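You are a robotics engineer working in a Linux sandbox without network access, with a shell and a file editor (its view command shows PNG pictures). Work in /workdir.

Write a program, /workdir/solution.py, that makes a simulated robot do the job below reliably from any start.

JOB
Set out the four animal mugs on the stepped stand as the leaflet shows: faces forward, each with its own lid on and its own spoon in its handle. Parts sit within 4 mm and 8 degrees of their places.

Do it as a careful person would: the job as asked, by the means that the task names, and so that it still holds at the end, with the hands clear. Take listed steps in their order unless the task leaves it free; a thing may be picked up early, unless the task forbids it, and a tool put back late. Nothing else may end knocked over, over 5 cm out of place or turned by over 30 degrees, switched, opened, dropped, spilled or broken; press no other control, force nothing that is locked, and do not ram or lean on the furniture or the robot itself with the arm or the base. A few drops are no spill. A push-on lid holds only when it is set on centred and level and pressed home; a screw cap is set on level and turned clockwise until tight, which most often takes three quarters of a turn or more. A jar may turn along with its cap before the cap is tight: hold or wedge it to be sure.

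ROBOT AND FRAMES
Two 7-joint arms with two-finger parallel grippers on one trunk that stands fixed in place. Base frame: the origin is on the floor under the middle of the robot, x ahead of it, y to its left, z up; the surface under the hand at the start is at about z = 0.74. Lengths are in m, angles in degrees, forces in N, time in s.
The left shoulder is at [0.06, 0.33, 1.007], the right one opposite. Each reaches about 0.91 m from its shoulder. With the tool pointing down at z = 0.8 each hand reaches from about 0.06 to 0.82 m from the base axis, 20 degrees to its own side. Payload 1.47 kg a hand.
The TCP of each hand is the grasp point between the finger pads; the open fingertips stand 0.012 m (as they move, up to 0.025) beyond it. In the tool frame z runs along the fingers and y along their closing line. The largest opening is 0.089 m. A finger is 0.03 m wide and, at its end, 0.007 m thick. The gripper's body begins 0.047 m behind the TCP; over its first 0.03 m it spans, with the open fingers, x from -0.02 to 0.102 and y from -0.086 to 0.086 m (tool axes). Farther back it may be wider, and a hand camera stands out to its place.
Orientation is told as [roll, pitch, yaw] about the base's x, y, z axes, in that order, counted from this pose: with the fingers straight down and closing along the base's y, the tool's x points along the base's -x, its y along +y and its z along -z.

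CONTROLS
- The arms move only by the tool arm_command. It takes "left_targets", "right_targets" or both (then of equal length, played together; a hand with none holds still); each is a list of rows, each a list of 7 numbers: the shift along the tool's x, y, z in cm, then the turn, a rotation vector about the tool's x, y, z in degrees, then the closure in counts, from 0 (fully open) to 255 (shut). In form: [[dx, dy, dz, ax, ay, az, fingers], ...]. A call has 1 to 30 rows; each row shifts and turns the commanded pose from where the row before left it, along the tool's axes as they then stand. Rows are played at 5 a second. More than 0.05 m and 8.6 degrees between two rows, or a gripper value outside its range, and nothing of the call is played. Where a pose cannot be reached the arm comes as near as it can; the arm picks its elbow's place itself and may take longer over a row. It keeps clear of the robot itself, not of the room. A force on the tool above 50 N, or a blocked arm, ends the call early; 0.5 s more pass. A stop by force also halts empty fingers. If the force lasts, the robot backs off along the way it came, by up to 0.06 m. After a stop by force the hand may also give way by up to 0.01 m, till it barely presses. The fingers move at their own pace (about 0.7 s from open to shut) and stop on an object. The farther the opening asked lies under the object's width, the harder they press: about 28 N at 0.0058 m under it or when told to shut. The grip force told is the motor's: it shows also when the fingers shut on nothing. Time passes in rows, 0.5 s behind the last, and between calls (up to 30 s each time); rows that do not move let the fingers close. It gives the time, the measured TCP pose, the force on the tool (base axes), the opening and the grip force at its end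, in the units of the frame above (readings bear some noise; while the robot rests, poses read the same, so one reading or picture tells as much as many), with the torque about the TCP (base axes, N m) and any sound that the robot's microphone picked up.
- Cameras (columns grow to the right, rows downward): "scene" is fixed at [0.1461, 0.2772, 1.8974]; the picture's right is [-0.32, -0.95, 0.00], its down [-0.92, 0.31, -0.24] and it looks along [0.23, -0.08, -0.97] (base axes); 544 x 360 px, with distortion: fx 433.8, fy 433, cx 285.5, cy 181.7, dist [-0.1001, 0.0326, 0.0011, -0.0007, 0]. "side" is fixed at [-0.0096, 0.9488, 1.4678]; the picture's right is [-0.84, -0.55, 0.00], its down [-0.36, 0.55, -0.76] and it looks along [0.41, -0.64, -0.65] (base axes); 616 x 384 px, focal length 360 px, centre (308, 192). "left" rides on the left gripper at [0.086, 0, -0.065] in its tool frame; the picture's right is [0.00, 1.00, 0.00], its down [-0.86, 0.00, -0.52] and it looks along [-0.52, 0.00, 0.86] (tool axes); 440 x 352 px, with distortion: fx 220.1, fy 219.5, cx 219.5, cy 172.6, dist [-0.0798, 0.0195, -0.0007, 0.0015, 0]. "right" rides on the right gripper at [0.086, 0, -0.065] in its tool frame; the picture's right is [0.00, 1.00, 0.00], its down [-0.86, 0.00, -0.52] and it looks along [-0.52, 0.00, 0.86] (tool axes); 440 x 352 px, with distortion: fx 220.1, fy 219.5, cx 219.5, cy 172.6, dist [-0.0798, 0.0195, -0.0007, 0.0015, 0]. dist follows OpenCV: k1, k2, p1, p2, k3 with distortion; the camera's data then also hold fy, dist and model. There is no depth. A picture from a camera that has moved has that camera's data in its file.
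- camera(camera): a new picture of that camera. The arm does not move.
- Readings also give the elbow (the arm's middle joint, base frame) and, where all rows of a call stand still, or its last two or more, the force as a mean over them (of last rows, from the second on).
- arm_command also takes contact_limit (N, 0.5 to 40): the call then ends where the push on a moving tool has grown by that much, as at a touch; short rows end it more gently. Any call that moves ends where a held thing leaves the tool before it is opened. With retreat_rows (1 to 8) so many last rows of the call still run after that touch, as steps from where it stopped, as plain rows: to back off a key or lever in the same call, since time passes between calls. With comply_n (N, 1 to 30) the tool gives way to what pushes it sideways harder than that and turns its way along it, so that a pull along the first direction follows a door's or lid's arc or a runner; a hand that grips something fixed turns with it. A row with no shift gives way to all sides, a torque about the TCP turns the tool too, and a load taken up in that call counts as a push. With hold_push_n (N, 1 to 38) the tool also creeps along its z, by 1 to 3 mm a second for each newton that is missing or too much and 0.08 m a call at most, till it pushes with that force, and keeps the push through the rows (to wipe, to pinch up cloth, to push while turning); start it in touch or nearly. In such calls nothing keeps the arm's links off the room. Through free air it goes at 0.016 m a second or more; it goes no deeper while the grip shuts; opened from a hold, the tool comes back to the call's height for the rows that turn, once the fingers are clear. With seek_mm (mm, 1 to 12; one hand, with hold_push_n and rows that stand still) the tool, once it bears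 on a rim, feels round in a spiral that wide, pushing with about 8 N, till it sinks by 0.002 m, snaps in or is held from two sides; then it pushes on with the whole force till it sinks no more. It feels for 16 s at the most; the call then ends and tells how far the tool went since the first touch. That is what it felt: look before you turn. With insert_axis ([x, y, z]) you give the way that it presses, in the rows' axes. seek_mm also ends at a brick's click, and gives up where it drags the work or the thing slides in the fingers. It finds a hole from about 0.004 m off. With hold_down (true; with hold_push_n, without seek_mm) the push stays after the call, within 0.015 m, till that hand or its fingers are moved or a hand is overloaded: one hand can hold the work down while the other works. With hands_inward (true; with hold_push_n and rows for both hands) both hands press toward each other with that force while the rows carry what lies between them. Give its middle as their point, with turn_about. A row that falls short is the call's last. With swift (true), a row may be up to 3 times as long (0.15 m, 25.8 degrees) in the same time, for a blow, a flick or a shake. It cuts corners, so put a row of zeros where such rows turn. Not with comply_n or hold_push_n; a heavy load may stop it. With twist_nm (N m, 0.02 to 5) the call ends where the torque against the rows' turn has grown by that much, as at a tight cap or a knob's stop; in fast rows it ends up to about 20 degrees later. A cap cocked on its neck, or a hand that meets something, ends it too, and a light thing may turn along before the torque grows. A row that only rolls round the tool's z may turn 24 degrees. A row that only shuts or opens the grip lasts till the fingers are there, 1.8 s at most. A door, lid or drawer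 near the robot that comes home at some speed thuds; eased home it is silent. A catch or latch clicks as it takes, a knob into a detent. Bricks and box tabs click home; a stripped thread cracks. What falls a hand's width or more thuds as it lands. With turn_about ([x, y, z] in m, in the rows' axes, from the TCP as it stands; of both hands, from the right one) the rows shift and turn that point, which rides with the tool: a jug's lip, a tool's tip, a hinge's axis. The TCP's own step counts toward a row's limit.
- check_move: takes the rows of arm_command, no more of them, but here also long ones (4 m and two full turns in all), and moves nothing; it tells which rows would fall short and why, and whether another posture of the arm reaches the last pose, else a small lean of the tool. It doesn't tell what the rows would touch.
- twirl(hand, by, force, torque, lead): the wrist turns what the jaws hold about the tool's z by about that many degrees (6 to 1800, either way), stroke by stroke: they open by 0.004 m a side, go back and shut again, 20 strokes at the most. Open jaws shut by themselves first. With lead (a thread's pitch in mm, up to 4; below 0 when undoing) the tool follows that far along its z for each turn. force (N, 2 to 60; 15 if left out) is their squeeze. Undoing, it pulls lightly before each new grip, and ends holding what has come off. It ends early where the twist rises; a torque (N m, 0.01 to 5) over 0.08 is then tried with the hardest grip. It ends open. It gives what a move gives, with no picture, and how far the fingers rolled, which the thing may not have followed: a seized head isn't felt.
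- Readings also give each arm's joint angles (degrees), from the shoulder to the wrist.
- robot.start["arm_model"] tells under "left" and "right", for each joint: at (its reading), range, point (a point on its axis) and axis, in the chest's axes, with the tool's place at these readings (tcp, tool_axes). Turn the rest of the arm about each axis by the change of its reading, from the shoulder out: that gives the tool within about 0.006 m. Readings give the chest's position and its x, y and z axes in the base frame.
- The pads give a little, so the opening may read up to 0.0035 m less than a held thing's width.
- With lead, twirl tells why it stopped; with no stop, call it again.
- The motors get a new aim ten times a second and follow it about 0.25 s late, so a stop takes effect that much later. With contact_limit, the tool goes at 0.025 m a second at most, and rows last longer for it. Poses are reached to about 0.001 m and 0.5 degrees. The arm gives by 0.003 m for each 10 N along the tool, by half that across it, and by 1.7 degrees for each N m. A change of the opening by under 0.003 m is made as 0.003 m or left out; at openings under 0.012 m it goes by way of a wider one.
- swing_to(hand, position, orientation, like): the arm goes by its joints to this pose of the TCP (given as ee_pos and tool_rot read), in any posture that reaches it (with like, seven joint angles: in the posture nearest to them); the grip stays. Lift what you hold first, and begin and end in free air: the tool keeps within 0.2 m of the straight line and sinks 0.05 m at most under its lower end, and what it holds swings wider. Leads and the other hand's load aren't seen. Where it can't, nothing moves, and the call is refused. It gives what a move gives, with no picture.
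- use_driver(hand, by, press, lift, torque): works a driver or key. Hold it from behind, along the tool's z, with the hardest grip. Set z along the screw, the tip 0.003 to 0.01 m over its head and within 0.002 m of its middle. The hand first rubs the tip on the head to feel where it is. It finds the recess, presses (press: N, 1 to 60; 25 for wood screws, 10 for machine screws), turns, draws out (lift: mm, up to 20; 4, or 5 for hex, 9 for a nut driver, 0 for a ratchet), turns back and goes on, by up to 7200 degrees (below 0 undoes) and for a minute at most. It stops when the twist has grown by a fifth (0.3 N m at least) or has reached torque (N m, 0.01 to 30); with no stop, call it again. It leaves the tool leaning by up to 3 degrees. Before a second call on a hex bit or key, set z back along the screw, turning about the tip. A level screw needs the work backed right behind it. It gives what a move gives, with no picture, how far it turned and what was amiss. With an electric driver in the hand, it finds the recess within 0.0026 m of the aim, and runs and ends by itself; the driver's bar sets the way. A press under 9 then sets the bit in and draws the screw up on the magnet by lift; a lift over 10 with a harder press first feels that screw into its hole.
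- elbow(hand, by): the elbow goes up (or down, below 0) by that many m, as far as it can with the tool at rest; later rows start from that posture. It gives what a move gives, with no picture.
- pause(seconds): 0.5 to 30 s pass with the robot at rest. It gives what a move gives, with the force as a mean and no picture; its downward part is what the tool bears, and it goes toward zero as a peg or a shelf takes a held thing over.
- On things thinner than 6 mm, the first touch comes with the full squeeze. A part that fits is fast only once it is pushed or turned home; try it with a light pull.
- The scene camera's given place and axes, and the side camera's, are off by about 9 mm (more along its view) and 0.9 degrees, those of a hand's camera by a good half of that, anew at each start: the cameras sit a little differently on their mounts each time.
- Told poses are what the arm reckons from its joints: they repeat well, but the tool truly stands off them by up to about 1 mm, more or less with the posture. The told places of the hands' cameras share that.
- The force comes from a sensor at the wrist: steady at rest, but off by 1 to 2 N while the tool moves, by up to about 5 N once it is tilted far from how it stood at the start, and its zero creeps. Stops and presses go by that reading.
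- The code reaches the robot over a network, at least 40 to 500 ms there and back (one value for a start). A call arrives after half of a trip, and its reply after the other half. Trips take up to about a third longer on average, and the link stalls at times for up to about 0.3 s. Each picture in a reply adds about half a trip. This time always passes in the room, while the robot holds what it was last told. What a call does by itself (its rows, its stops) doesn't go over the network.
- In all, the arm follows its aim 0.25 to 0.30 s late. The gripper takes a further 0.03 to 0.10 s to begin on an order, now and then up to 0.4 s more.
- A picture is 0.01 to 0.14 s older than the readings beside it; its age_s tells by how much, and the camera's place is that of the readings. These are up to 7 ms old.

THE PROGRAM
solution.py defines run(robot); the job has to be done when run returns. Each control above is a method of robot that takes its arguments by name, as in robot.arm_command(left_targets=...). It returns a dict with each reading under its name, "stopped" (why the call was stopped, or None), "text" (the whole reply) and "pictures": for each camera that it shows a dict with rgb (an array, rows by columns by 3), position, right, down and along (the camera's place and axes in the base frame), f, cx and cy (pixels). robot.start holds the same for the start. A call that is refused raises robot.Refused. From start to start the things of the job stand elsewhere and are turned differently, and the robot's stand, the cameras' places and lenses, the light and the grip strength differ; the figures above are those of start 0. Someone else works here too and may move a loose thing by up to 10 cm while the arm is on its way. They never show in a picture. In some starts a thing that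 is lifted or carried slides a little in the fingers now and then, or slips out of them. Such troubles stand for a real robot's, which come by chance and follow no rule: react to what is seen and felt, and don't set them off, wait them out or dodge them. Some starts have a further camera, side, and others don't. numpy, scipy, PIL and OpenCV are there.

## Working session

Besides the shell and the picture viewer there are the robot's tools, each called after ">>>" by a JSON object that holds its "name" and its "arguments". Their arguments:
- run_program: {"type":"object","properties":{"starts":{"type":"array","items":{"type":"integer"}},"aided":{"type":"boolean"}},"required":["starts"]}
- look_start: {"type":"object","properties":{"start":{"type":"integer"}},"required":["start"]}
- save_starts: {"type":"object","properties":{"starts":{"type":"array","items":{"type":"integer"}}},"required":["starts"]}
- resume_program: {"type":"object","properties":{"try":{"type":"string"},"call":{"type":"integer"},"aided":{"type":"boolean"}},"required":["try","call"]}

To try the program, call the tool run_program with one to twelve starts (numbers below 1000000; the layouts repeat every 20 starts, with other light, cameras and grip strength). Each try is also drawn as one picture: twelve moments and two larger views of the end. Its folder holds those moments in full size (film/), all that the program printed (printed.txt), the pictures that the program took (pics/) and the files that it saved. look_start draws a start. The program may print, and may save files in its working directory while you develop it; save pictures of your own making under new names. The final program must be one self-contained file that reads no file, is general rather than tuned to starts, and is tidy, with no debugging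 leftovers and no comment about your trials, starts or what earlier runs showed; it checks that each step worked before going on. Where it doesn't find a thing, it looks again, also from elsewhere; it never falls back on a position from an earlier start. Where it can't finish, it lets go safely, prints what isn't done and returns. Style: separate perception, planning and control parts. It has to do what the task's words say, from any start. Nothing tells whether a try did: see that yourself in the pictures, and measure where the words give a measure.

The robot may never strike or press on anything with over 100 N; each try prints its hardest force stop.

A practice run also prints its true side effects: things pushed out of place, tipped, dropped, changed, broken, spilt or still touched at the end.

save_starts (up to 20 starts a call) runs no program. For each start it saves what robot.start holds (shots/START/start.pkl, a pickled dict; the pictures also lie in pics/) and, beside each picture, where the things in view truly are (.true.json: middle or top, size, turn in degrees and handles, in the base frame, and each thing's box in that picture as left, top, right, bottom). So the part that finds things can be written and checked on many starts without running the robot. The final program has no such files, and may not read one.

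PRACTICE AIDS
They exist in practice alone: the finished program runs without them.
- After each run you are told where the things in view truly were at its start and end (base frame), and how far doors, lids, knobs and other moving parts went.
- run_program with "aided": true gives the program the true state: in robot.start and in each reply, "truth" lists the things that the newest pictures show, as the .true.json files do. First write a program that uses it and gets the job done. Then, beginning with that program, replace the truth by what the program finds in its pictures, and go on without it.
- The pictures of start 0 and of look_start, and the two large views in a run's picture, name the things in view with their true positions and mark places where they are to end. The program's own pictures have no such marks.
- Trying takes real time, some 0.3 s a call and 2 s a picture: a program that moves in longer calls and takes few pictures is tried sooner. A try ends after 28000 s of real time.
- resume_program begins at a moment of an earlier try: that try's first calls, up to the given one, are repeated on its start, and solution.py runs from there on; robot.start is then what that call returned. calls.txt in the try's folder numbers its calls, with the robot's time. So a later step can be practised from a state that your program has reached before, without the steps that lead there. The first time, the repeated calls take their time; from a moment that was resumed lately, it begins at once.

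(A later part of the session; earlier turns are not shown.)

```bash
cd /workdir && ls && cat build.sh && wc -l src/* && cat src/a_geometry.py
```

```text
__pycache__
acc.pkl
anom.py
build.sh
close.pkl
d1.npy
d2.npy
data.py
dbg.pkl
dev_drop.py
dev_job1.py
dev_redo.py
dev_wrap.py
dots.npy
ed.py
explore_base.py
final.py
fing.py
fit_lid.py
fit_mug.py
fit_stand.py
kin.py
logs.py
mount0.npy
mounts.pkl
mounts_ref.pkl
obst.py
odd.py
old
pics
pv.py
runs
shape.json
shape_state.pkl
sheet.py
shots
solution.py
src
start0
t1.py
t_acc.py
t_acc2.py
t_aim.py
t_base.py
t_cal.py
t_close.py
t_det.py
t_diff.py
t_diff2.py
t_dots.py
t_dots2.py
t_ls.py
t_lv.py
t_ly.py
t_moved.py
t_nb.py
t_p.py
t_plan.py
t_push.py
t_reg.py
t_rev.py
t_route.py
t_s0.py
t_shape.py
t_slide.py
t_sp.py
t_sp2.py
t_stage.py
t_survey.py
t_tab.py
t_tint.py
t_v.py
t_v2.py
t_v3.py
t_v4.py
t_v5.py
t_vis.py
t_x.py
truth.py
truthworld.py
v
vis0.py
#!/bin/bash
cd /workdir
cat src/a_geometry.py src/b_perception.py src/c_planning.py src/d_control.py src/e_job.py > final.py
if [ "$1" = final ]; then cp final.py solution.py; else cat final.py truthworld.py dev_wrap.py $2 > solution.py; fi
python -m py_compile solution.py && wc -l solution.py
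  293 src/a_geometry.py
  703 src/b_perception.py
  350 src/c_planning.py
  116 src/d_control.py
  447 src/e_job.py
 1909 total
"""Set out four animal mugs, with their lids and spoons, on the stepped stand.

Parts: geometry (poses, shapes, the display), perception (models fitted to the
hand cameras' pictures), planning (reach, clearance, grasps), control (the
hands) and the job that ties them together. Units are metres and radians.
"""
import collections
import contextlib
import functools
import itertools
from dataclasses import dataclass, field

import cv2
import numpy as np
from scipy.ndimage import gaussian_filter1d
from scipy.optimize import linear_sum_assignment
from scipy.spatial import ConvexHull
from scipy.spatial.transform import Rotation

# =============================================================================
# Geometry
# =============================================================================

DEG = np.pi / 180
UP = np.array([0.0, 0.0, 1.0])


def shift(x=0.0, y=0.0, z=0.0):
    pose = np.eye(4)
    pose[:3, 3] = x, y, z
    return pose


def turn(x=0.0, y=0.0, z=0.0):
    """The pose that turns by the given rotation vector."""
    pose = np.eye(4)
    pose[:3, :3] = cv2.Rodrigues(np.array([x, y, z], float))[0]
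    return pose


def upright(x, y, z, yaw):
    return shift(x, y, z) @ turn(z=yaw)


def nudge(step):
    """The pose of a six-vector: shift, then rotation vector."""
    return shift(*step[:3]) @ turn(*step[3:])


def inverse(pose):
    return np.linalg.inv(pose)


def carry(pose, points):
    """Points given in the frame of a pose (or of a stack of poses), in its parent frame."""
    return points @ np.swapaxes(pose[..., :3, :3], -1, -2) + (
        pose[..., None, :3, 3] if np.ndim(points) > 1 else pose[..., :3, 3])


def rotvec_of(pose):
    return Rotation.from_matrix(pose[..., :3, :3]).as_rotvec()


def yaw_of(pose):
    return np.arctan2(pose[1, 0] - pose[0, 1], pose[0, 0] + pose[1, 1])


def tilt_of(pose):
    return np.arccos(np.clip(pose[2, 2], -1, 1))


def apart(a, b):
    """Distance and angle between two poses."""
    between = inverse(a) @ b
    return np.linalg.norm(between[:3, 3]), np.linalg.norm(rotvec_of(between))


def level_error(goal, pose, arm=0.0):
    """How far a pose is off a goal sideways, at its origin or at the end of an arm along its x."""
    points = np.array([[0, 0, 0], [arm, 0, 0]])
    return np.linalg.norm((carry(inverse(goal) @ pose, points) - points)[:, :2], axis=1).max()


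def blend(a, b, fractions):
    """Poses on the straight way from a to b."""
    axis = rotvec_of(inverse(a) @ b)
    return np.array([shift(*(f * (b - a)[:3, 3])) @ a @ turn(*(f * axis)) for f in fractions])


def wrap(angle):
    return (angle + np.pi) % (2 * np.pi) - np.pi


def unit(vectors):
    return vectors / np.maximum(np.linalg.norm(vectors, axis=-1, keepdims=True), 1e-12)


def grid(*axes):
    return np.stack(np.meshgrid(*axes, indexing="ij"), -1).reshape(-1, len(axes))


def circle(x, y, z, radius, count):
    angles = np.arange(count) * 2 * np.pi / count
    return np.c_[x + radius * np.cos(angles), y + radius * np.sin(angles), np.full(count, z)]


# A part's frame has its origin under its middle, x to the viewer's right (where
# the handle is) and its face toward -y. The stand's frame is laid out alike.
TABLE = 0.74
PART_KINDS = ("mug", "lid", "spoon")
ANIMALS = ("frog", "bunny", "koala", "fox")  # in the leaflet's order: upper step first
LOW_STEP, HIGH_STEP = 0.024, 0.062
RINGS = {"bunny": (-0.095, 0.060, HIGH_STEP), "frog": (0.060, 0.060, HIGH_STEP),
         "fox": (-0.095, -0.055, LOW_STEP), "koala": (0.060, -0.055, LOW_STEP)}
RING_RADII = (0.036, 0.0425)
STAND_HALF = (0.1498, 0.1148)
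STEP_EDGES = (0.0225, 0.0606)  # the heights at which the steps' bevelled edges show
MUG_HEIGHT, MUG_RADIUS, MUG_BORE = 0.072, 0.037, 0.033
TUBE_X, TUBE_TOP, TUBE_RADIUS, TUBE_BORE = 0.064, 0.068, 0.0085, 0.0042
LID_RADIUS, LID_EDGE, LID_SEAT = 0.039, 0.0107, 0.065
KNOB_RADIUS, KNOB_TOP = 0.0085, 0.037
SPOON_LENGTH, SPOON_SEAT, SPOON_LEAN = 0.110, 0.020, 1.7 * DEG  # it leans so in the block
LAID = shift(0, -SPOON_LENGTH / 2, 0.0035) @ turn(x=-90 * DEG)  # a spoon, in the frame that it has while it lies
SOCKET_FLOOR, SOCKET_TOP, SOCKETS = 0.008, 0.036, (-0.078, -0.026, 0.026, 0.078)
LEAFLET_SIZE, LEAFLET_LEAN = (0.42, 0.305), 29.8 * DEG
CARTON_SIZE = (0.26, 0.17, 0.12)
NEAT = 0.5  # the share of the allowed error up to which a part is left as it is


def slab(x, y, z, rounding=0.0, frame=np.eye(4)):
    """A solid over the given spans whose upright edges are rounded."""
    spans = np.array([x, y, z], float)
    return frame @ shift(*spans.mean(1)), np.diff(spans)[:, 0] / 2, rounding


def drum(radius, z, x=0.0):
    return slab((x - radius, x + radius), (-radius, radius), z, radius)


SOLIDS = {
    "mug": [drum(MUG_RADIUS, (0, MUG_HEIGHT)),
            slab((0.03, TUBE_X + TUBE_RADIUS), (-TUBE_RADIUS, TUBE_RADIUS), (0.01, TUBE_TOP), 0.008)],
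    "lid": [drum(LID_RADIUS, (0.006, 0.015)), drum(KNOB_RADIUS, (0, KNOB_TOP)),
            slab((0.02, 0.04), (-0.005, 0.005), (0.012, 0.042), 0.004),
            slab((-0.04, -0.02), (-0.005, 0.005), (0.012, 0.042), 0.004)],
    "spoon": [drum(0.0035, (0, 0.08)), slab((-0.012, 0.012), (-0.004, 0.004), (0.075, SPOON_LENGTH))],
    "stand": [slab((-0.15, 0.15), (-0.115, 0.115), (0, LOW_STEP)),
              slab((-0.15, 0.15), (0, 0.115), (0, HIGH_STEP))],
    "block": [slab((-0.105, 0.105), (-0.028, 0.028), (0, 0.014)),
              slab((-0.09, 0.09), (-0.012, 0.012), (0, SOCKET_TOP), 0.012)],
    "leaflet": [slab((-0.215, 0.215), (-0.005, 0.2), (0, LEAFLET_SIZE[1]), 0, turn(x=-LEAFLET_LEAN))],
    "carton": [slab((-0.135, 0.135), (0, CARTON_SIZE[1]), (0, CARTON_SIZE[2]))],
    "arm base": [drum(0.075, (-0.27, -0.06)), drum(0.12, (-0.06, 0.3))],
}
SOLIDS["lying spoon"] = [(LAID @ frame, half, rounding) for frame, half, rounding in SOLIDS["spoon"]]


def clearance(points, things, table=True):
    """For each set of points (the last but one axis), its distance from the things and the table."""
    gap = np.minimum(points[..., 2] - TABLE if table else np.ones(points.shape[:-1]), 0.06)
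    for thing in things:
        for frame, half, rounding in SOLIDS[thing.kind]:
            pose = thing.pose @ frame
            near = ((points - pose[:3, 3]) ** 2).sum(-1) < (np.linalg.norm(half) + 0.06) ** 2
            over = np.abs((points[near] - pose[:3, 3]) @ pose[:3, :3]) - half
            flat = over[:, :2] + rounding
            flat = np.linalg.norm(np.maximum(flat, 0), axis=1) + np.minimum(flat.max(1), 0) - rounding
            both = np.c_[flat, over[:, 2]]
            gap[near] = np.minimum(gap[near], np.linalg.norm(np.maximum(both, 0), axis=1)
                                   + np.minimum(both.max(1), 0))
    return gap.min(-1)


@dataclass(eq=False)
class Thing:
    kind: str
    animal: str = None
    pose: np.ndarray = None  # None while its place is unknown

    def __str__(self):
        return f"{self.animal} {self.kind}" if self.animal else self.kind


class World:
    """What is known of the things on the table."""

    def __init__(self, shoulders):
        self.shoulders = np.array(shoulders)
        self.parts = [Thing(kind, animal) for kind in PART_KINDS for animal in ANIMALS]
        self.stand, self.block = Thing("stand"), Thing("block")
        self.leaflet, self.carton = Thing("leaflet"), Thing("carton")
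        self.things = self.parts + [self.stand, self.block, self.leaflet, self.carton]
        self.things += [Thing("lying spoon", animal) for animal in ANIMALS]  # stands in for a spoon that has fallen
        self.things += [Thing("arm base", pose=shift(*shoulder)) for shoulder in shoulders]

    def part(self, kind, animal):
        return next(t for t in self.things if (t.kind, t.animal) == (kind, animal))

    def known(self, without=()):
        return [t for t in self.things if t.pose is not None and t not in without]

    def missing(self):
        """The things whose place is unknown. A spoon's is known if it stands or lies somewhere."""
        spoons = {t.animal for t in self.known() if "spoon" in t.kind}
        return [t for t in self.things if t.pose is None and not ("spoon" in t.kind and t.animal in spoons)]

    def base_of(self, part):
        """The thing that a part is set on."""
        return self.stand if part.kind == "mug" else self.part("mug", part.animal)

    def goal_of(self, part):
        seat = {"mug": RINGS[part.animal], "lid": (0, 0, LID_SEAT), "spoon": (TUBE_X, 0, SPOON_SEAT)}
        return self.base_of(part).pose @ shift(*seat[part.kind])

    def misfit(self, part):
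        """How far a part is from its place, as a share of what is allowed; a mug's handle counts too."""
        if part.pose is None or self.base_of(part).pose is None:
            return np.inf
        goal = self.goal_of(part)
        off = np.hypot(level_error(goal, part.pose, TUBE_X * (part.kind == "mug")), (part.pose - goal)[2, 3])
        return max(off / 0.004, abs(yaw_of(inverse(goal) @ part.pose)) / (8 * DEG))

    def support(self, part, pose):
        """The thing on or in which a part at a pose rests; None for the table."""
        for thing in self.known([part]):
            if thing.kind in ("mug", "block", "stand") and thing.kind != part.kind and clearance(
                    pose[None, :3, 3], [thing], table=False) < 0.006:
                return thing
        return None

    def on_display(self, thing):
        """Whether a thing rests on the stand, or on a mug that does."""
        holder = self.support(thing, thing.pose) if thing.animal else None
        return holder is not None and (holder is self.stand or self.on_display(holder))

    def riders(self, thing):
        return [p for p in self.parts if p.pose is not None and self.support(p, p.pose) is thing]

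    def empty_handles(self):
        """The poses that a spoon would have in the handles that hold none."""
        return [mug.pose @ shift(TUBE_X, 0, SPOON_SEAT) for mug in self.known()
                if mug.kind == "mug" and all(rider.kind != "spoon" for rider in self.riders(mug))]

    def empty_sockets(self):
        """The poses that a spoon would have in the block's sockets that hold none."""
        seats = [self.block.pose @ shift(x, 0, SOCKET_FLOOR) for x in SOCKETS if self.block.pose is not None]
        return [seat for seat in seats if all(apart(seat, spoon.pose)[0] > 0.02 for spoon in self.riders(self.block))]

    def move(self, thing, pose):
        """Corrects the pose of a thing, together with what rests on it."""
        for rider in self.riders(thing):
            self.move(rider, pose @ inverse(thing.pose) @ rider.pose)
        thing.pose = pose


class Setback(Exception):
    """A step did not work out; the job looks again and makes a new plan."""


class Refusal(Setback):
    """The robot refused a move, so nothing moved."""


class Astray(Setback):
    """A thing does not seem to be where it was believed to be; it is to be sought near there, or near a pose."""

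    def __init__(self, thing, near=None):
        super().__init__(f"the {thing} is not where it was")
        self.thing, self.spot = thing, (thing.pose if near is None else near)[:2, 3]


# The hand. FINGERS_DOWN is the tool's orientation at roll, pitch and yaw zero.
FINGERS_DOWN = np.diag([-1.0, 1.0, -1.0, 1.0])
CAMERA_TILT = 31.1 * DEG
CAMERA_ON_TOOL = shift(0.086, 0, -0.065) @ turn(y=-CAMERA_TILT) @ turn(z=90 * DEG)
WIDE_OPEN = 0.0889
ARM_REACH = 0.8  # over the table, from a shoulder


def tip_reach(opening):
    """How far the fingertips stand beyond the TCP; they swing out as they close."""
    return np.sqrt(0.055 ** 2 - (0.035465 - (WIDE_OPEN - opening) / 2) ** 2) - 0.030039


# A finger's cross-section: outward from its pad and along the tool from its tip.
FINGER_OUTLINE = [(0, 0), (0.007, 0), (0, -0.012), (0.008, -0.012), (0, -0.024), (0.011, -0.024), (0, -0.037),
                  (0.014, -0.035), (0.023, -0.043), (0.032, -0.051), (0.042, -0.059), (0.042, -0.075),
                  (0.016, -0.055)]


def finger_points(opening, side, section=FINGER_OUTLINE):
    return np.array([(x, side * (opening / 2 + y), tip_reach(opening) + z)
                     for y, z in section for x in (-0.015, -0.005, 0.005, 0.015)])
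```

```bash
cd /workdir && sed -n 1,420p src/b_perception.py
```

```text
# =============================================================================
# Perception
# =============================================================================

def ramp(values, low, high):
    return np.clip((values - low) / (high - low), 0, 1)


def sample(image, pixels):
    """The image's values at an array of rows of pixel positions; zero outside it."""
    return cv2.remap(image, pixels.astype(np.float32), None, cv2.INTER_LINEAR)


class Camera:
    """What a hand camera's pictures share: how it sits on its mount, and its colour cast."""

    def __init__(self):
        self.mount = np.eye(4)
        self.calibrated = False
        self.wood = None  # the table's chroma


class View:
    """A picture without lens distortion, with maps of its tints and edges."""
    BORDER = 16

    def __init__(self, camera, picture, opening):
        self.camera = camera
        self.told = shift(*picture["position"])
        axes = np.array([picture["right"], picture["down"], picture["along"]]).T
        self.told[:3, :3] = Rotation.from_matrix(axes).as_matrix()
        self.focal = picture["f"]
        self.centre = np.array([picture["cx"], picture["cy"]]) + self.BORDER
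        lens = [[picture["f"], 0, picture["cx"]], [0, picture.get("fy", picture["f"]), picture["cy"]], [0, 0, 1]]
        self.lens = np.array([[self.focal, 0, self.centre[0]], [0, self.focal, self.centre[1]], [0, 0, 1]])
        rows, columns = picture["rgb"].shape[:2]
        u, v = cv2.initUndistortRectifyMap(np.array(lens), np.array(picture.get("dist", np.zeros(5))), None, self.lens,
                                           (columns + 2 * self.BORDER, rows + 2 * self.BORDER), cv2.CV_32FC1)
        self.rgb = cv2.remap(picture["rgb"].astype(np.float32), u, v, cv2.INTER_CUBIC,
                             borderMode=cv2.BORDER_REPLICATE).clip(0, 255)
        framed = (u > 2) & (u < columns - 3) & (v > 2) & (v < 0.915 * rows)
        self.free = (framed & ~self.fingers(opening)).astype(np.float32)
        self.legible = self.free * ramp(self.rgb.max(2), 254, 244).clip(0.03, 1)  # clipped colours mislead
        self.tints = self.find_tints()
        self.grain = self.find_grain()

    @property
    def pose(self):
        return self.told @ self.camera.mount

    def pixels(self, seen):
        """Where points given in the camera's frame show."""
        return self.centre + self.focal * seen[..., :2] / np.maximum(seen[..., 2:], 1e-3)

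    def project(self, points):
        return self.pixels(carry(inverse(self.pose), points))

    def level(self, height):
        """The homography from x and y on a level plane to the picture."""
        return self.lens @ (inverse(self.pose) @ shift(z=height))[:3, [0, 1, 3]]

    def cover(self, clouds, margin=0):
        """Mask of the picture within the hulls of clouds of points in the camera's frame."""
        mask = np.zeros(self.rgb.shape[:2], np.uint8)
        for seen in clouds:
            if (seen[:, 2] > 0.005).any():
                hull = cv2.convexHull(self.pixels(seen).clip(-4000, 4000).round().astype(np.int32))
                cv2.fillConvexPoly(mask, hull, 1)
        return cv2.dilate(mask, cv2.getStructuringElement(cv2.MORPH_ELLIPSE, (2 * margin + 1,) * 2)) > 0

    def silhouette(self, things, margin=0):
        return self.cover([carry(inverse(self.pose) @ thing.pose, piece.points)
                           for thing in things for piece in shape_of(thing.kind, thing.animal).pieces], margin)

    def fingers(self, opening):
        to_camera = inverse(CAMERA_ON_TOOL @ self.camera.mount)
        links = [finger_points(opening, side, outline) for side in (-1, 1)
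                 for outline in (FINGER_OUTLINE[:8], FINGER_OUTLINE[6:])]
        return self.cover([carry(to_camera, link) for link in links], 4 if self.camera.calibrated else 18)

    def find_tints(self):
        """How much each pixel looks like each glaze, pale or wooden, judged against the table's colour."""
        logs = np.log(cv2.GaussianBlur(self.rgb, (0, 0), 0.8) + 4)
        chroma = logs[..., :2] - logs[..., 1:]
        if self.camera.wood is None:
            on_table = self.project(grid(np.arange(0.25, 0.7, 0.01), np.arange(-0.3, 0.75, 0.01), [TABLE]))[None]
            found = sample(chroma, on_table)[sample(self.legible, on_table) > 0.9]
            found = found[found.sum(1) > np.percentile(found.sum(1), 40)]
            found = found[::1 + len(found) // 600]
            alike = np.linalg.norm(found[:, None] - found, axis=2) < 0.05
            self.camera.wood = found[alike[np.argmax(alike.sum(1))]].mean(0)
        chroma -= self.camera.wood - (0.24, 0.32)  # now zero for white
        warm, red = chroma @ np.float32([0.6, 0.8]), chroma @ np.float32([0.8, -0.6])
        lit = ramp(self.rgb.max(2), 18, 36)
        pale = ramp(warm, 0.30, 0.16) * ramp(np.abs(red), 0.16, 0.08) * lit
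        return {"frog": ramp(-red, 0.12, 0.3) * lit, "fox": ramp(warm, 0.53, 0.68) * ramp(red, -0.1, 0) * lit,
                "bunny": ramp(red, 0.08, 0.17) * ramp(warm, 0.5, 0.38) * lit,
                "koala": pale * ramp(warm, 0.14, 0.02), "pale": pale,
                "wood": ramp(np.abs(warm - 0.4), 0.22, 0.14) * ramp(np.abs(red), 0.14, 0.08) * lit}

    def find_grain(self):
        """The direction of the edges as a double-angle vector, whose length tells how clear they are."""
        smooth = cv2.GaussianBlur(self.rgb, (0, 0), 0.8)
        scale = 8 * (cv2.GaussianBlur(smooth, (0, 0), 2) + 20)
        du, dv = cv2.Sobel(smooth, -1, 1, 0) / scale, cv2.Sobel(smooth, -1, 0, 1) / scale
        tensor = cv2.GaussianBlur(np.dstack([(du * du).sum(2), (dv * dv).sum(2), (du * dv).sum(2)]), (0, 0), 0.9)
        uu, vv, uv = np.moveaxis(tensor, 2, 0)
        return np.dstack([uu - vv, 2 * uv]) * (self.free / (uu + vv + 0.06 ** 2))[..., None]

    def edges(self, pixels, normals, reach):
        """How far along each normal the nearest clear edge lies, and how clear it is."""
        steps = np.arange(-reach - 3, reach + 3.1, 0.5)
        profile = sample(self.rgb, pixels[:, None] + steps[:, None] * normals[:, None])
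        slope = 2 * gaussian_filter1d(profile, 1.4, axis=1, order=1) / (profile.mean(1, keepdims=True) + 20)
        slope, steps = np.linalg.norm(slope, axis=2)[:, 4:-4], steps[4:-4]
        left, middle, right = slope[:, :-2], slope[:, 1:-1], slope[:, 2:]
        peaks = middle * ((middle >= left) & (middle > right))
        best = np.arange(len(pixels)), np.argmax(peaks * np.exp(-(steps[1:-1] / reach) ** 2), axis=1)
        bend = np.minimum(left - 2 * middle + right, -1e-9)[best]
        return steps[1:-1][best[1]] + (0.25 * (left - right)[best] / bend).clip(-0.5, 0.5), peaks[best]


# --- Models of the things, and their outlines in a view ----------------------

class Piece:
    """A convex piece of a thing's shape."""

    def __init__(self, *clouds):
        self.points = np.vstack(clouds)
        self.planes = np.unique(ConvexHull(self.points).equations.round(5), axis=0)
        self.centre = (self.points.min(0) + self.points.max(0)) / 2
        self.radius = np.linalg.norm(self.points - self.centre, axis=1).max()

    def hides(self, points, eye, slack):
        """Which points lie behind or in this piece, made smaller by `slack`, as seen from the eye."""
        hidden = np.linalg.norm(np.cross(unit(points - eye), self.centre - eye), axis=1) < self.radius - slack
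        if hidden.any():
            start = points[hidden] @ self.planes[:, :3].T + self.planes[:, 3] + slack
            end = self.planes[:, :3] @ eye + self.planes[:, 3] + slack
            crossing = start / np.where(start == end, 1e-12, start - end)
            enters = np.where(start > 0, np.where(end > 0, np.inf, crossing), 0).max(1)
            hidden[hidden] = enters < np.where(end > 0, crossing, 1).min(1, where=start <= 0, initial=1)
        return hidden


@dataclass
class Shape:
    pieces: list
    creases: list = field(default_factory=list)  # closed loops that show as edges inside the silhouette


def lathe(*levels, x=0.0):
    """A round piece from pairs of height and radius."""
    return Piece(*[circle(x, 0, z, r, 48 if r > 0.02 else 20) for z, r in levels])


def loft(levels, side=1):
    """A piece from level ellipses, in millimetres: height, middle's x, half width and half depth."""
    return Piece(*[(circle(0, 0, 0, 1, 16) * (a, b, 1) + (side * x, 0, z)) / 1000 for z, x, a, b in levels])


def box(x, y, z, frame=np.eye(4)):
    return Piece(carry(frame, grid(x, y, z)))


def rectangle(x, y, z):
    return grid(x, y, [z])[[0, 1, 3, 2]]


EARS = {
    "bunny": [(14, 27.7, 5.1, 2.3), (22.3, 29.1, 6.2, 3.5), (28.2, 29.7, 6.8, 3.7), (37.5, 31.2, 4, 2.2),
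              (43.6, 32.4, 2, 1.1)],
    "frog": [(12.8, 27.9, 6.9, 3.1), (19.6, 28.2, 9.3, 5), (24.8, 28.6, 6.6, 3.6), (28.8, 29.5, 3.6, 2)],
    "fox": [(12.8, 27, 11.1, 5.3), (24.6, 28.6, 7.4, 3.6), (35.1, 31.3, 1, 0.4)],
    "koala": [(13.2, 28.3, 8.1, 4), (21.5, 28.8, 11.2, 6.1), (28.7, 29, 8.7, 4.2), (33.9, 30.2, 4.8, 2.7)],
}
SPOON_BOWL = [(72, 0, 3.3, 2), (81, 0, 9, 3.8), (90, 0, 11.7, 3.8), (101, 0, 9.3, 3), (109.3, 0, 3.2, 1)]


@functools.lru_cache(maxsize=None)
def shape_of(kind, animal):
    if kind == "mug":
        return Shape([lathe((0, 0.032), (0.010, 0.036), (0.03, 0.0378), (MUG_HEIGHT, MUG_RADIUS)),
                      lathe((0.0105, TUBE_RADIUS), (TUBE_TOP, TUBE_RADIUS), x=TUBE_X)],
                     [circle(0, 0, MUG_HEIGHT, MUG_RADIUS, 48), circle(0, 0, MUG_HEIGHT, MUG_BORE, 48),
                      circle(TUBE_X, 0, TUBE_TOP, TUBE_RADIUS, 20), circle(TUBE_X, 0, 0.0658, TUBE_BORE, 20)])
    if kind == "lid":
        return Shape([lathe((LID_EDGE - 0.0005, LID_RADIUS), (LID_EDGE, LID_RADIUS), (0.018, 0.012)),
                      lathe((0.016, 0.008), (0.0337, 0.0088), (KNOB_TOP - 0.001, 0.004)),
                      loft(EARS[animal], 1), loft(EARS[animal], -1)])
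    if kind == "spoon":
        return Shape([lathe((0, 0.0032), (0.075, 0.0033)), loft(SPOON_BOWL)])
    if kind == "lying spoon":
        return Shape([Piece(carry(LAID, piece.points)) for piece in shape_of("spoon", animal).pieces])
    if kind == "stand":
        (x, y), (low, high) = STAND_HALF, STEP_EDGES
        return Shape([box((-x, x), (-y, 0.01), (0, low)), box((-x, x), (0, y), (0, high))],
                     [rectangle((-x, x), (-y, y), low), rectangle((-x, x), (0, y), high)]
                     + [circle(u, v, z + 0.0003, r, 48) for u, v, z in RINGS.values() for r in RING_RADII])
    if kind == "block":
        return Shape([box((-0.1045, 0.1045), (-0.0275, 0.0275), (0, SOCKET_FLOOR))]
                     + [lathe((0.007, 0.012), (SOCKET_TOP, 0.012), x=x) for x in SOCKETS],
                     [circle(x, 0, SOCKET_TOP, r, 20) for x in SOCKETS for r in (0.005, 0.012)])
    if kind == "leaflet":
        width, height = LEAFLET_SIZE
        return Shape([box((-width / 2, width / 2), (0, 0.002), (0, height), turn(x=-LEAFLET_LEAN))])
    if kind == "carton":
        width, depth, height = CARTON_SIZE
        return Shape([box((-width / 2, width / 2), (0, depth), (0, height))])
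    return Shape([])


def hidden_by(things, points, eye, slack):
    """Which of the points the things hide from the eye."""
    hidden = np.zeros(len(points), bool)
    for thing in things:
        pieces = shape_of(thing.kind, thing.animal).pieces
        if thing.animal and not (
                np.linalg.norm(np.cross(unit(points - eye), thing.pose[:3, 3] - eye), axis=1) < 0.12).any():
            continue
        to_thing = inverse(thing.pose)
        local, local_eye = carry(to_thing, points), carry(to_thing, eye)
        for piece in pieces:
            hidden |= piece.hides(local, local_eye, slack)
    return hidden


def outline(view, thing, others=(), spacing=2.5):
    """Points (in the thing's frame) on the edges that it shows in a view, and their normals in the picture."""
    shape, to_camera = shape_of(thing.kind, thing.animal), inverse(view.pose) @ thing.pose
    loops = list(shape.creases)
    for piece in shape.pieces:
        pixels = view.pixels(carry(to_camera, piece.points)).astype(np.float32)
        loops.append(piece.points[cv2.convexHull(pixels, returnPoints=False)[:, 0]])
    starts, ends = np.vstack(loops), np.vstack([np.roll(loop, -1, 0) for loop in loops])
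    seen = carry(to_camera, np.stack([starts, ends]))
    ways = np.diff(view.pixels(seen), axis=0)[0] * (seen[..., 2].min(0) > 0.03)[:, None]
    travelled = np.r_[0, np.cumsum(np.linalg.norm(ways, axis=1))]
    spacing *= 1 if thing.animal else 2
    at = np.interp(np.arange(spacing / 2, travelled[-1], spacing), travelled, np.arange(len(travelled)))
    index = at.astype(int)
    points = starts[index] + (at - index)[:, None] * (ends - starts)[index]
    normals = unit(ways[index]) @ [[0, -1], [1, 0]]
    good = np.zeros(len(points), bool)
    if len(points):
        good = sample(view.free, view.pixels(carry(to_camera, points))[None])[0] > 0.99
    if good.any():
        creased = index[good, None] < sum(map(len, shape.creases))
        placed, eye = carry(thing.pose, points[good] + 0.0025 * UP * creased), view.pose[:3, 3]
        good[good] = ~(hidden_by([thing], placed, eye, 0.0003)
                       | hidden_by([t for t in others if t is not thing], placed, eye, -0.0005))
    return points[good], normals[good]


# --- Fitting models to edges -------------------------------------------------

def edge_scores(views, thing, others, offsets):
    """How well the pictures' edges run along the thing's outline, for each shift of the thing."""
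    total, count = np.zeros(len(offsets)), 0
    for view in views:
        points, normals = outline(view, thing, others)
        if len(points):
            grain = sample(view.grain, view.project(carry(thing.pose, points) + offsets[:, None]))
            total += (grain * np.c_[normals[:, 0] ** 2 - normals[:, 1] ** 2, 2 * normals.prod(1)]).sum((1, 2))
            count += len(points)
    return total / (count + 20)


def spread(span, step):
    return np.arange(-round(span / step), round(span / step) + 1) * step


def align(views, thing, others, offsets, turns):
    """Shifts the thing by one of the offsets, and turns it by so many degrees, to where it matches best.

    Where the turns lie around the believed one, a wider turn has to match a little better.
    """
    toll = 0.002 if min(turns) < 0 else 0
    start, found = thing.pose, []
    for angle in turns:
        thing.pose = start @ turn(z=angle * DEG)
        scores = edge_scores(views, thing, others, offsets)
        found.append((scores.max() - toll * abs(angle), shift(*offsets[scores.argmax()]) @ thing.pose))
    thing.pose = max(found, key=lambda pair: pair[0])[1]


# How far a pose may be off, as shifts along and turns about the thing's own axes.
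STANDING = np.array([0.01, 0.01, 1e-5, 1e-5, 1e-5, 20 * DEG])
UNTURNED = np.array([0.002, 0.002, 1e-5, 1e-5, 1e-5, 1e-5])
HELD = np.array([0.002, 0.002, 0.004, 1.5 * DEG, 1.5 * DEG, 5 * DEG])
HELD_EDGE_ON = np.array([1e-5, 0.001, 0.003, 1 * DEG, 1e-5, 1e-5])
MOUNT_PLAY = np.array([0.005, 0.005, 0.005, 0.6 * DEG, 0.6 * DEG, 0.6 * DEG])


def fit(views, doubts, others=(), cameras=(), reaches=(2.5, 2, 1.5, 1.5), pivot=np.zeros(3)):
    """Refines the poses of things, and the mounts of the given cameras, on the edges in the views.

    `doubts` tells for each thing how far its pose may be off, as a shift and a turn about the pivot.
    """
    unknowns = list(doubts) + list(cameras)
    anchors = [thing.pose @ shift(*pivot) for thing in doubts] + [camera.mount for camera in cameras]
    stiffness = np.concatenate(list(doubts.values()) + [MOUNT_PLAY] * len(cameras)) ** -2.0
    state = np.zeros((len(unknowns), 6))
    for reach in reaches:
        matches = []
        for view, thing in itertools.product(views, doubts):
            points, normals = outline(view, thing, others)
            if len(points) > 5:
                pixels = view.project(carry(thing.pose, points))
                offsets, strengths = view.edges(pixels, normals, reach)
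                matches.append((view, thing, points, normals, (pixels * normals).sum(1) + offsets,
                                ramp(strengths, 0.02, 0.15)))
        for _ in range(5):
            normal, pull = np.diag(stiffness), -stiffness * state.ravel()
            for view, thing, points, normals, targets, weights in matches:
                to_camera = inverse(view.pose) @ thing.pose
                seen = carry(to_camera, points)
                errors = (view.pixels(seen) * normals).sum(1) - targets
                slopes = np.c_[normals, -(normals * seen[:, :2]).sum(1) / seen[:, 2]] * view.focal / seen[:, 2:]
                own = slopes @ to_camera[:3, :3]
                rates = np.zeros((len(points), len(unknowns), 6))
                rates[:, unknowns.index(thing)] = np.c_[own, np.cross(points - pivot, own)]
                if view.camera in cameras:
                    rates[:, unknowns.index(view.camera)] = -np.c_[slopes, np.cross(seen, slopes)]
                rates = rates.reshape(len(points), -1)
                weighted = rates.T * weights / (1 + (errors / (0.35 * reach)) ** 2)
                normal += weighted @ rates
                pull -= weighted @ errors
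            state += np.linalg.solve(normal, pull).reshape(-1, 6)
            for unknown, anchor, step in zip(unknowns, anchors, state):
                if unknown in cameras:
                    unknown.mount = anchor @ nudge(step)
                else:
                    unknown.pose = anchor @ nudge(step) @ shift(*-pivot)


# --- Finding things by their tints -------------------------------------------

def disc(x, y, z, radius):
    return np.vstack([circle(x, y, z, radius * share, count) for share, count in ((0.35, 5), (0.7, 10), (1, 15))])


def strip(x, y, z):
    """Points on a level patch over the given spans."""
    return grid(*(np.linspace(low, high, 1 + int((high - low) / 0.008)) for low, high in (x, y)), [z])


def template_of(kind, animal):
    """What a thing looks like: level groups of points, each with a tint and its weight for or against."""
    if kind == "mug":
        return [(animal, 0.5, circle(0, 0, MUG_HEIGHT, 0.035, 32)), (animal, 0.3, circle(0, 0, 0.04, 0.037, 32)),
                (animal, 0.4, circle(TUBE_X, 0, TUBE_TOP, 0.006, 8)), ("pale", 0.4, disc(0, 0, MUG_HEIGHT, 0.024)),
                (animal, -0.4, disc(0, 0, MUG_HEIGHT, 0.024)), (animal, -0.6, circle(0, 0, 0.06, 0.058, 32)[3:-2])]
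    if kind == "lid":
        return [(animal, 1.0, disc(0, 0, 0.013, 0.033)), (animal, -1.0, circle(0, 0, LID_EDGE, 0.048, 32))]
    tint = "pale" if animal == "koala" else animal  # a thin grey stem blurs into the wood behind it
    if kind == "lying spoon":
        return [(tint, 0.7, strip((0, 0), (-0.05, 0.02), 0.004)), (tint, 0.6, disc(0, 0.036, 0.004, 0.009)),
                (tint, -0.9, grid((-0.014, 0.014), np.arange(-0.05, 0.02, 0.008), [0.004])),
                (tint, -0.6, circle(0, 0.036, 0.004, 0.026, 16))]
    if kind == "spoon":
        return ([(tint, 0.2, np.array([[0, 0, z]])) for z in (0.045, 0.06, 0.075, 0.087, 0.1)]
                + [(tint, -0.4, circle(0, 0, z, 0.022, 12)) for z in (0.06, 0.087)])
    if kind == "stand":
        (x, y), (low, high) = STAND_HALF, STEP_EDGES
        around = strip((-x - 0.02, x + 0.02), (-y - 0.02, y + 0.02), 0.04)
        return ([(animal, 0.3, circle(*RINGS[animal], 0.039, 32)) for animal in ANIMALS if animal != "koala"]
                + [("pale", 0.5, strip((-x, x), (0, y), high)), ("pale", 0.5, strip((-x, x), (-y, 0), low)),
                   ("pale", -1.0, around[(np.abs(around[:, :2]) > (x + 0.008, y + 0.008)).any(1)])])
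    if kind == "leaflet":
        half, slope = LEAFLET_SIZE[0] / 2, np.tan(LEAFLET_LEAN)
        return ([("pale", 0.25, strip((-half, half), (slope * z,) * 2, z)) for z in (0.006, 0.04, 0.1, 0.16)]
                + [("pale", -0.8, strip((-half, half), (-0.025, -0.008), 0))]
                + [("pale", -0.4, strip(span, (0, 0.02), 0.015))
                   for span in ((-half - 0.03, -half - 0.008), (half + 0.008, half + 0.03))])
    label = 0.1  # the carton's label
    return ([("pale", 0.34, strip((-label, label), (0, 0), z)) for z in (0.02, 0.04, 0.06)]
            + [("pale", -0.7, strip((-label, label), (0.01, 0.05), CARTON_SIZE[2])),
               ("pale", -0.5, strip((-label, label), (-0.03, -0.01), 0))]
            + [("pale", -0.3, strip((x, x + 0.016), (0, 0), 0.04)) for x in (-0.13, 0.114)])


class Chart:
    """A plan of the table, or of the part around a spot, on which the views' tints are laid level by level."""
    CELL = 0.004
    REACH = (0.1, -0.6), (1.1, 1.0)  # the corners of the area in front of the robot

    def __init__(self, views, around=None, masked=()):
        low, high = self.REACH if around is None else (around - 0.22, around + 0.22)
        self.views, self.low = views, np.array(low)
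        self.size = tuple(int(n) for n in (np.array(high) - low) / self.CELL)
        self.spots = self.low + self.CELL * np.indices(self.size).T
        self.weights = [view.legible * ~view.silhouette(masked, 2) for view in views]
        self.layers = {}

    def layer(self, tint, height):
        if (tint, height) not in self.layers:
            cells = np.array([[self.CELL, 0, self.low[0]], [0, self.CELL, self.low[1]], [0, 0, 1]])
            total = 0
            for view, weight in zip(self.views, self.weights):
                homography = view.level(height) @ cells
                ahead = np.indices(self.size).T @ homography[2, :2] + homography[2, 2] > 0.03
                total += ahead[..., None] * cv2.warpPerspective(np.dstack([view.tints[tint] * weight, weight]), homography,
                                                                self.size, flags=cv2.INTER_LINEAR | cv2.WARP_INVERSE_MAP)
            self.layers[tint, height] = total[..., 0] / np.maximum(total[..., 1], 0.5)
        return self.layers[tint, height]

    def gather(self, layer, points, yaw):
        """For each spot, the layer's mean over the points as they lie around that spot."""
        cells = np.round(carry(turn(z=yaw), points)[:, :2] / self.CELL).astype(int)
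        half = np.abs(cells).max()
        kernel = np.zeros((2 * half + 1,) * 2, np.float32)
        np.add.at(kernel, (half + cells[:, 1], half + cells[:, 0]), 1 / len(cells))
        return cv2.filter2D(layer, -1, kernel, borderType=cv2.BORDER_CONSTANT)

    def scores(self, template, yaws, level=TABLE):
        """How well a template matches, for each yaw and spot."""
        return np.array([sum(weight * self.gather(self.layer(tint, level + points[0, 2]), points, yaw)
```

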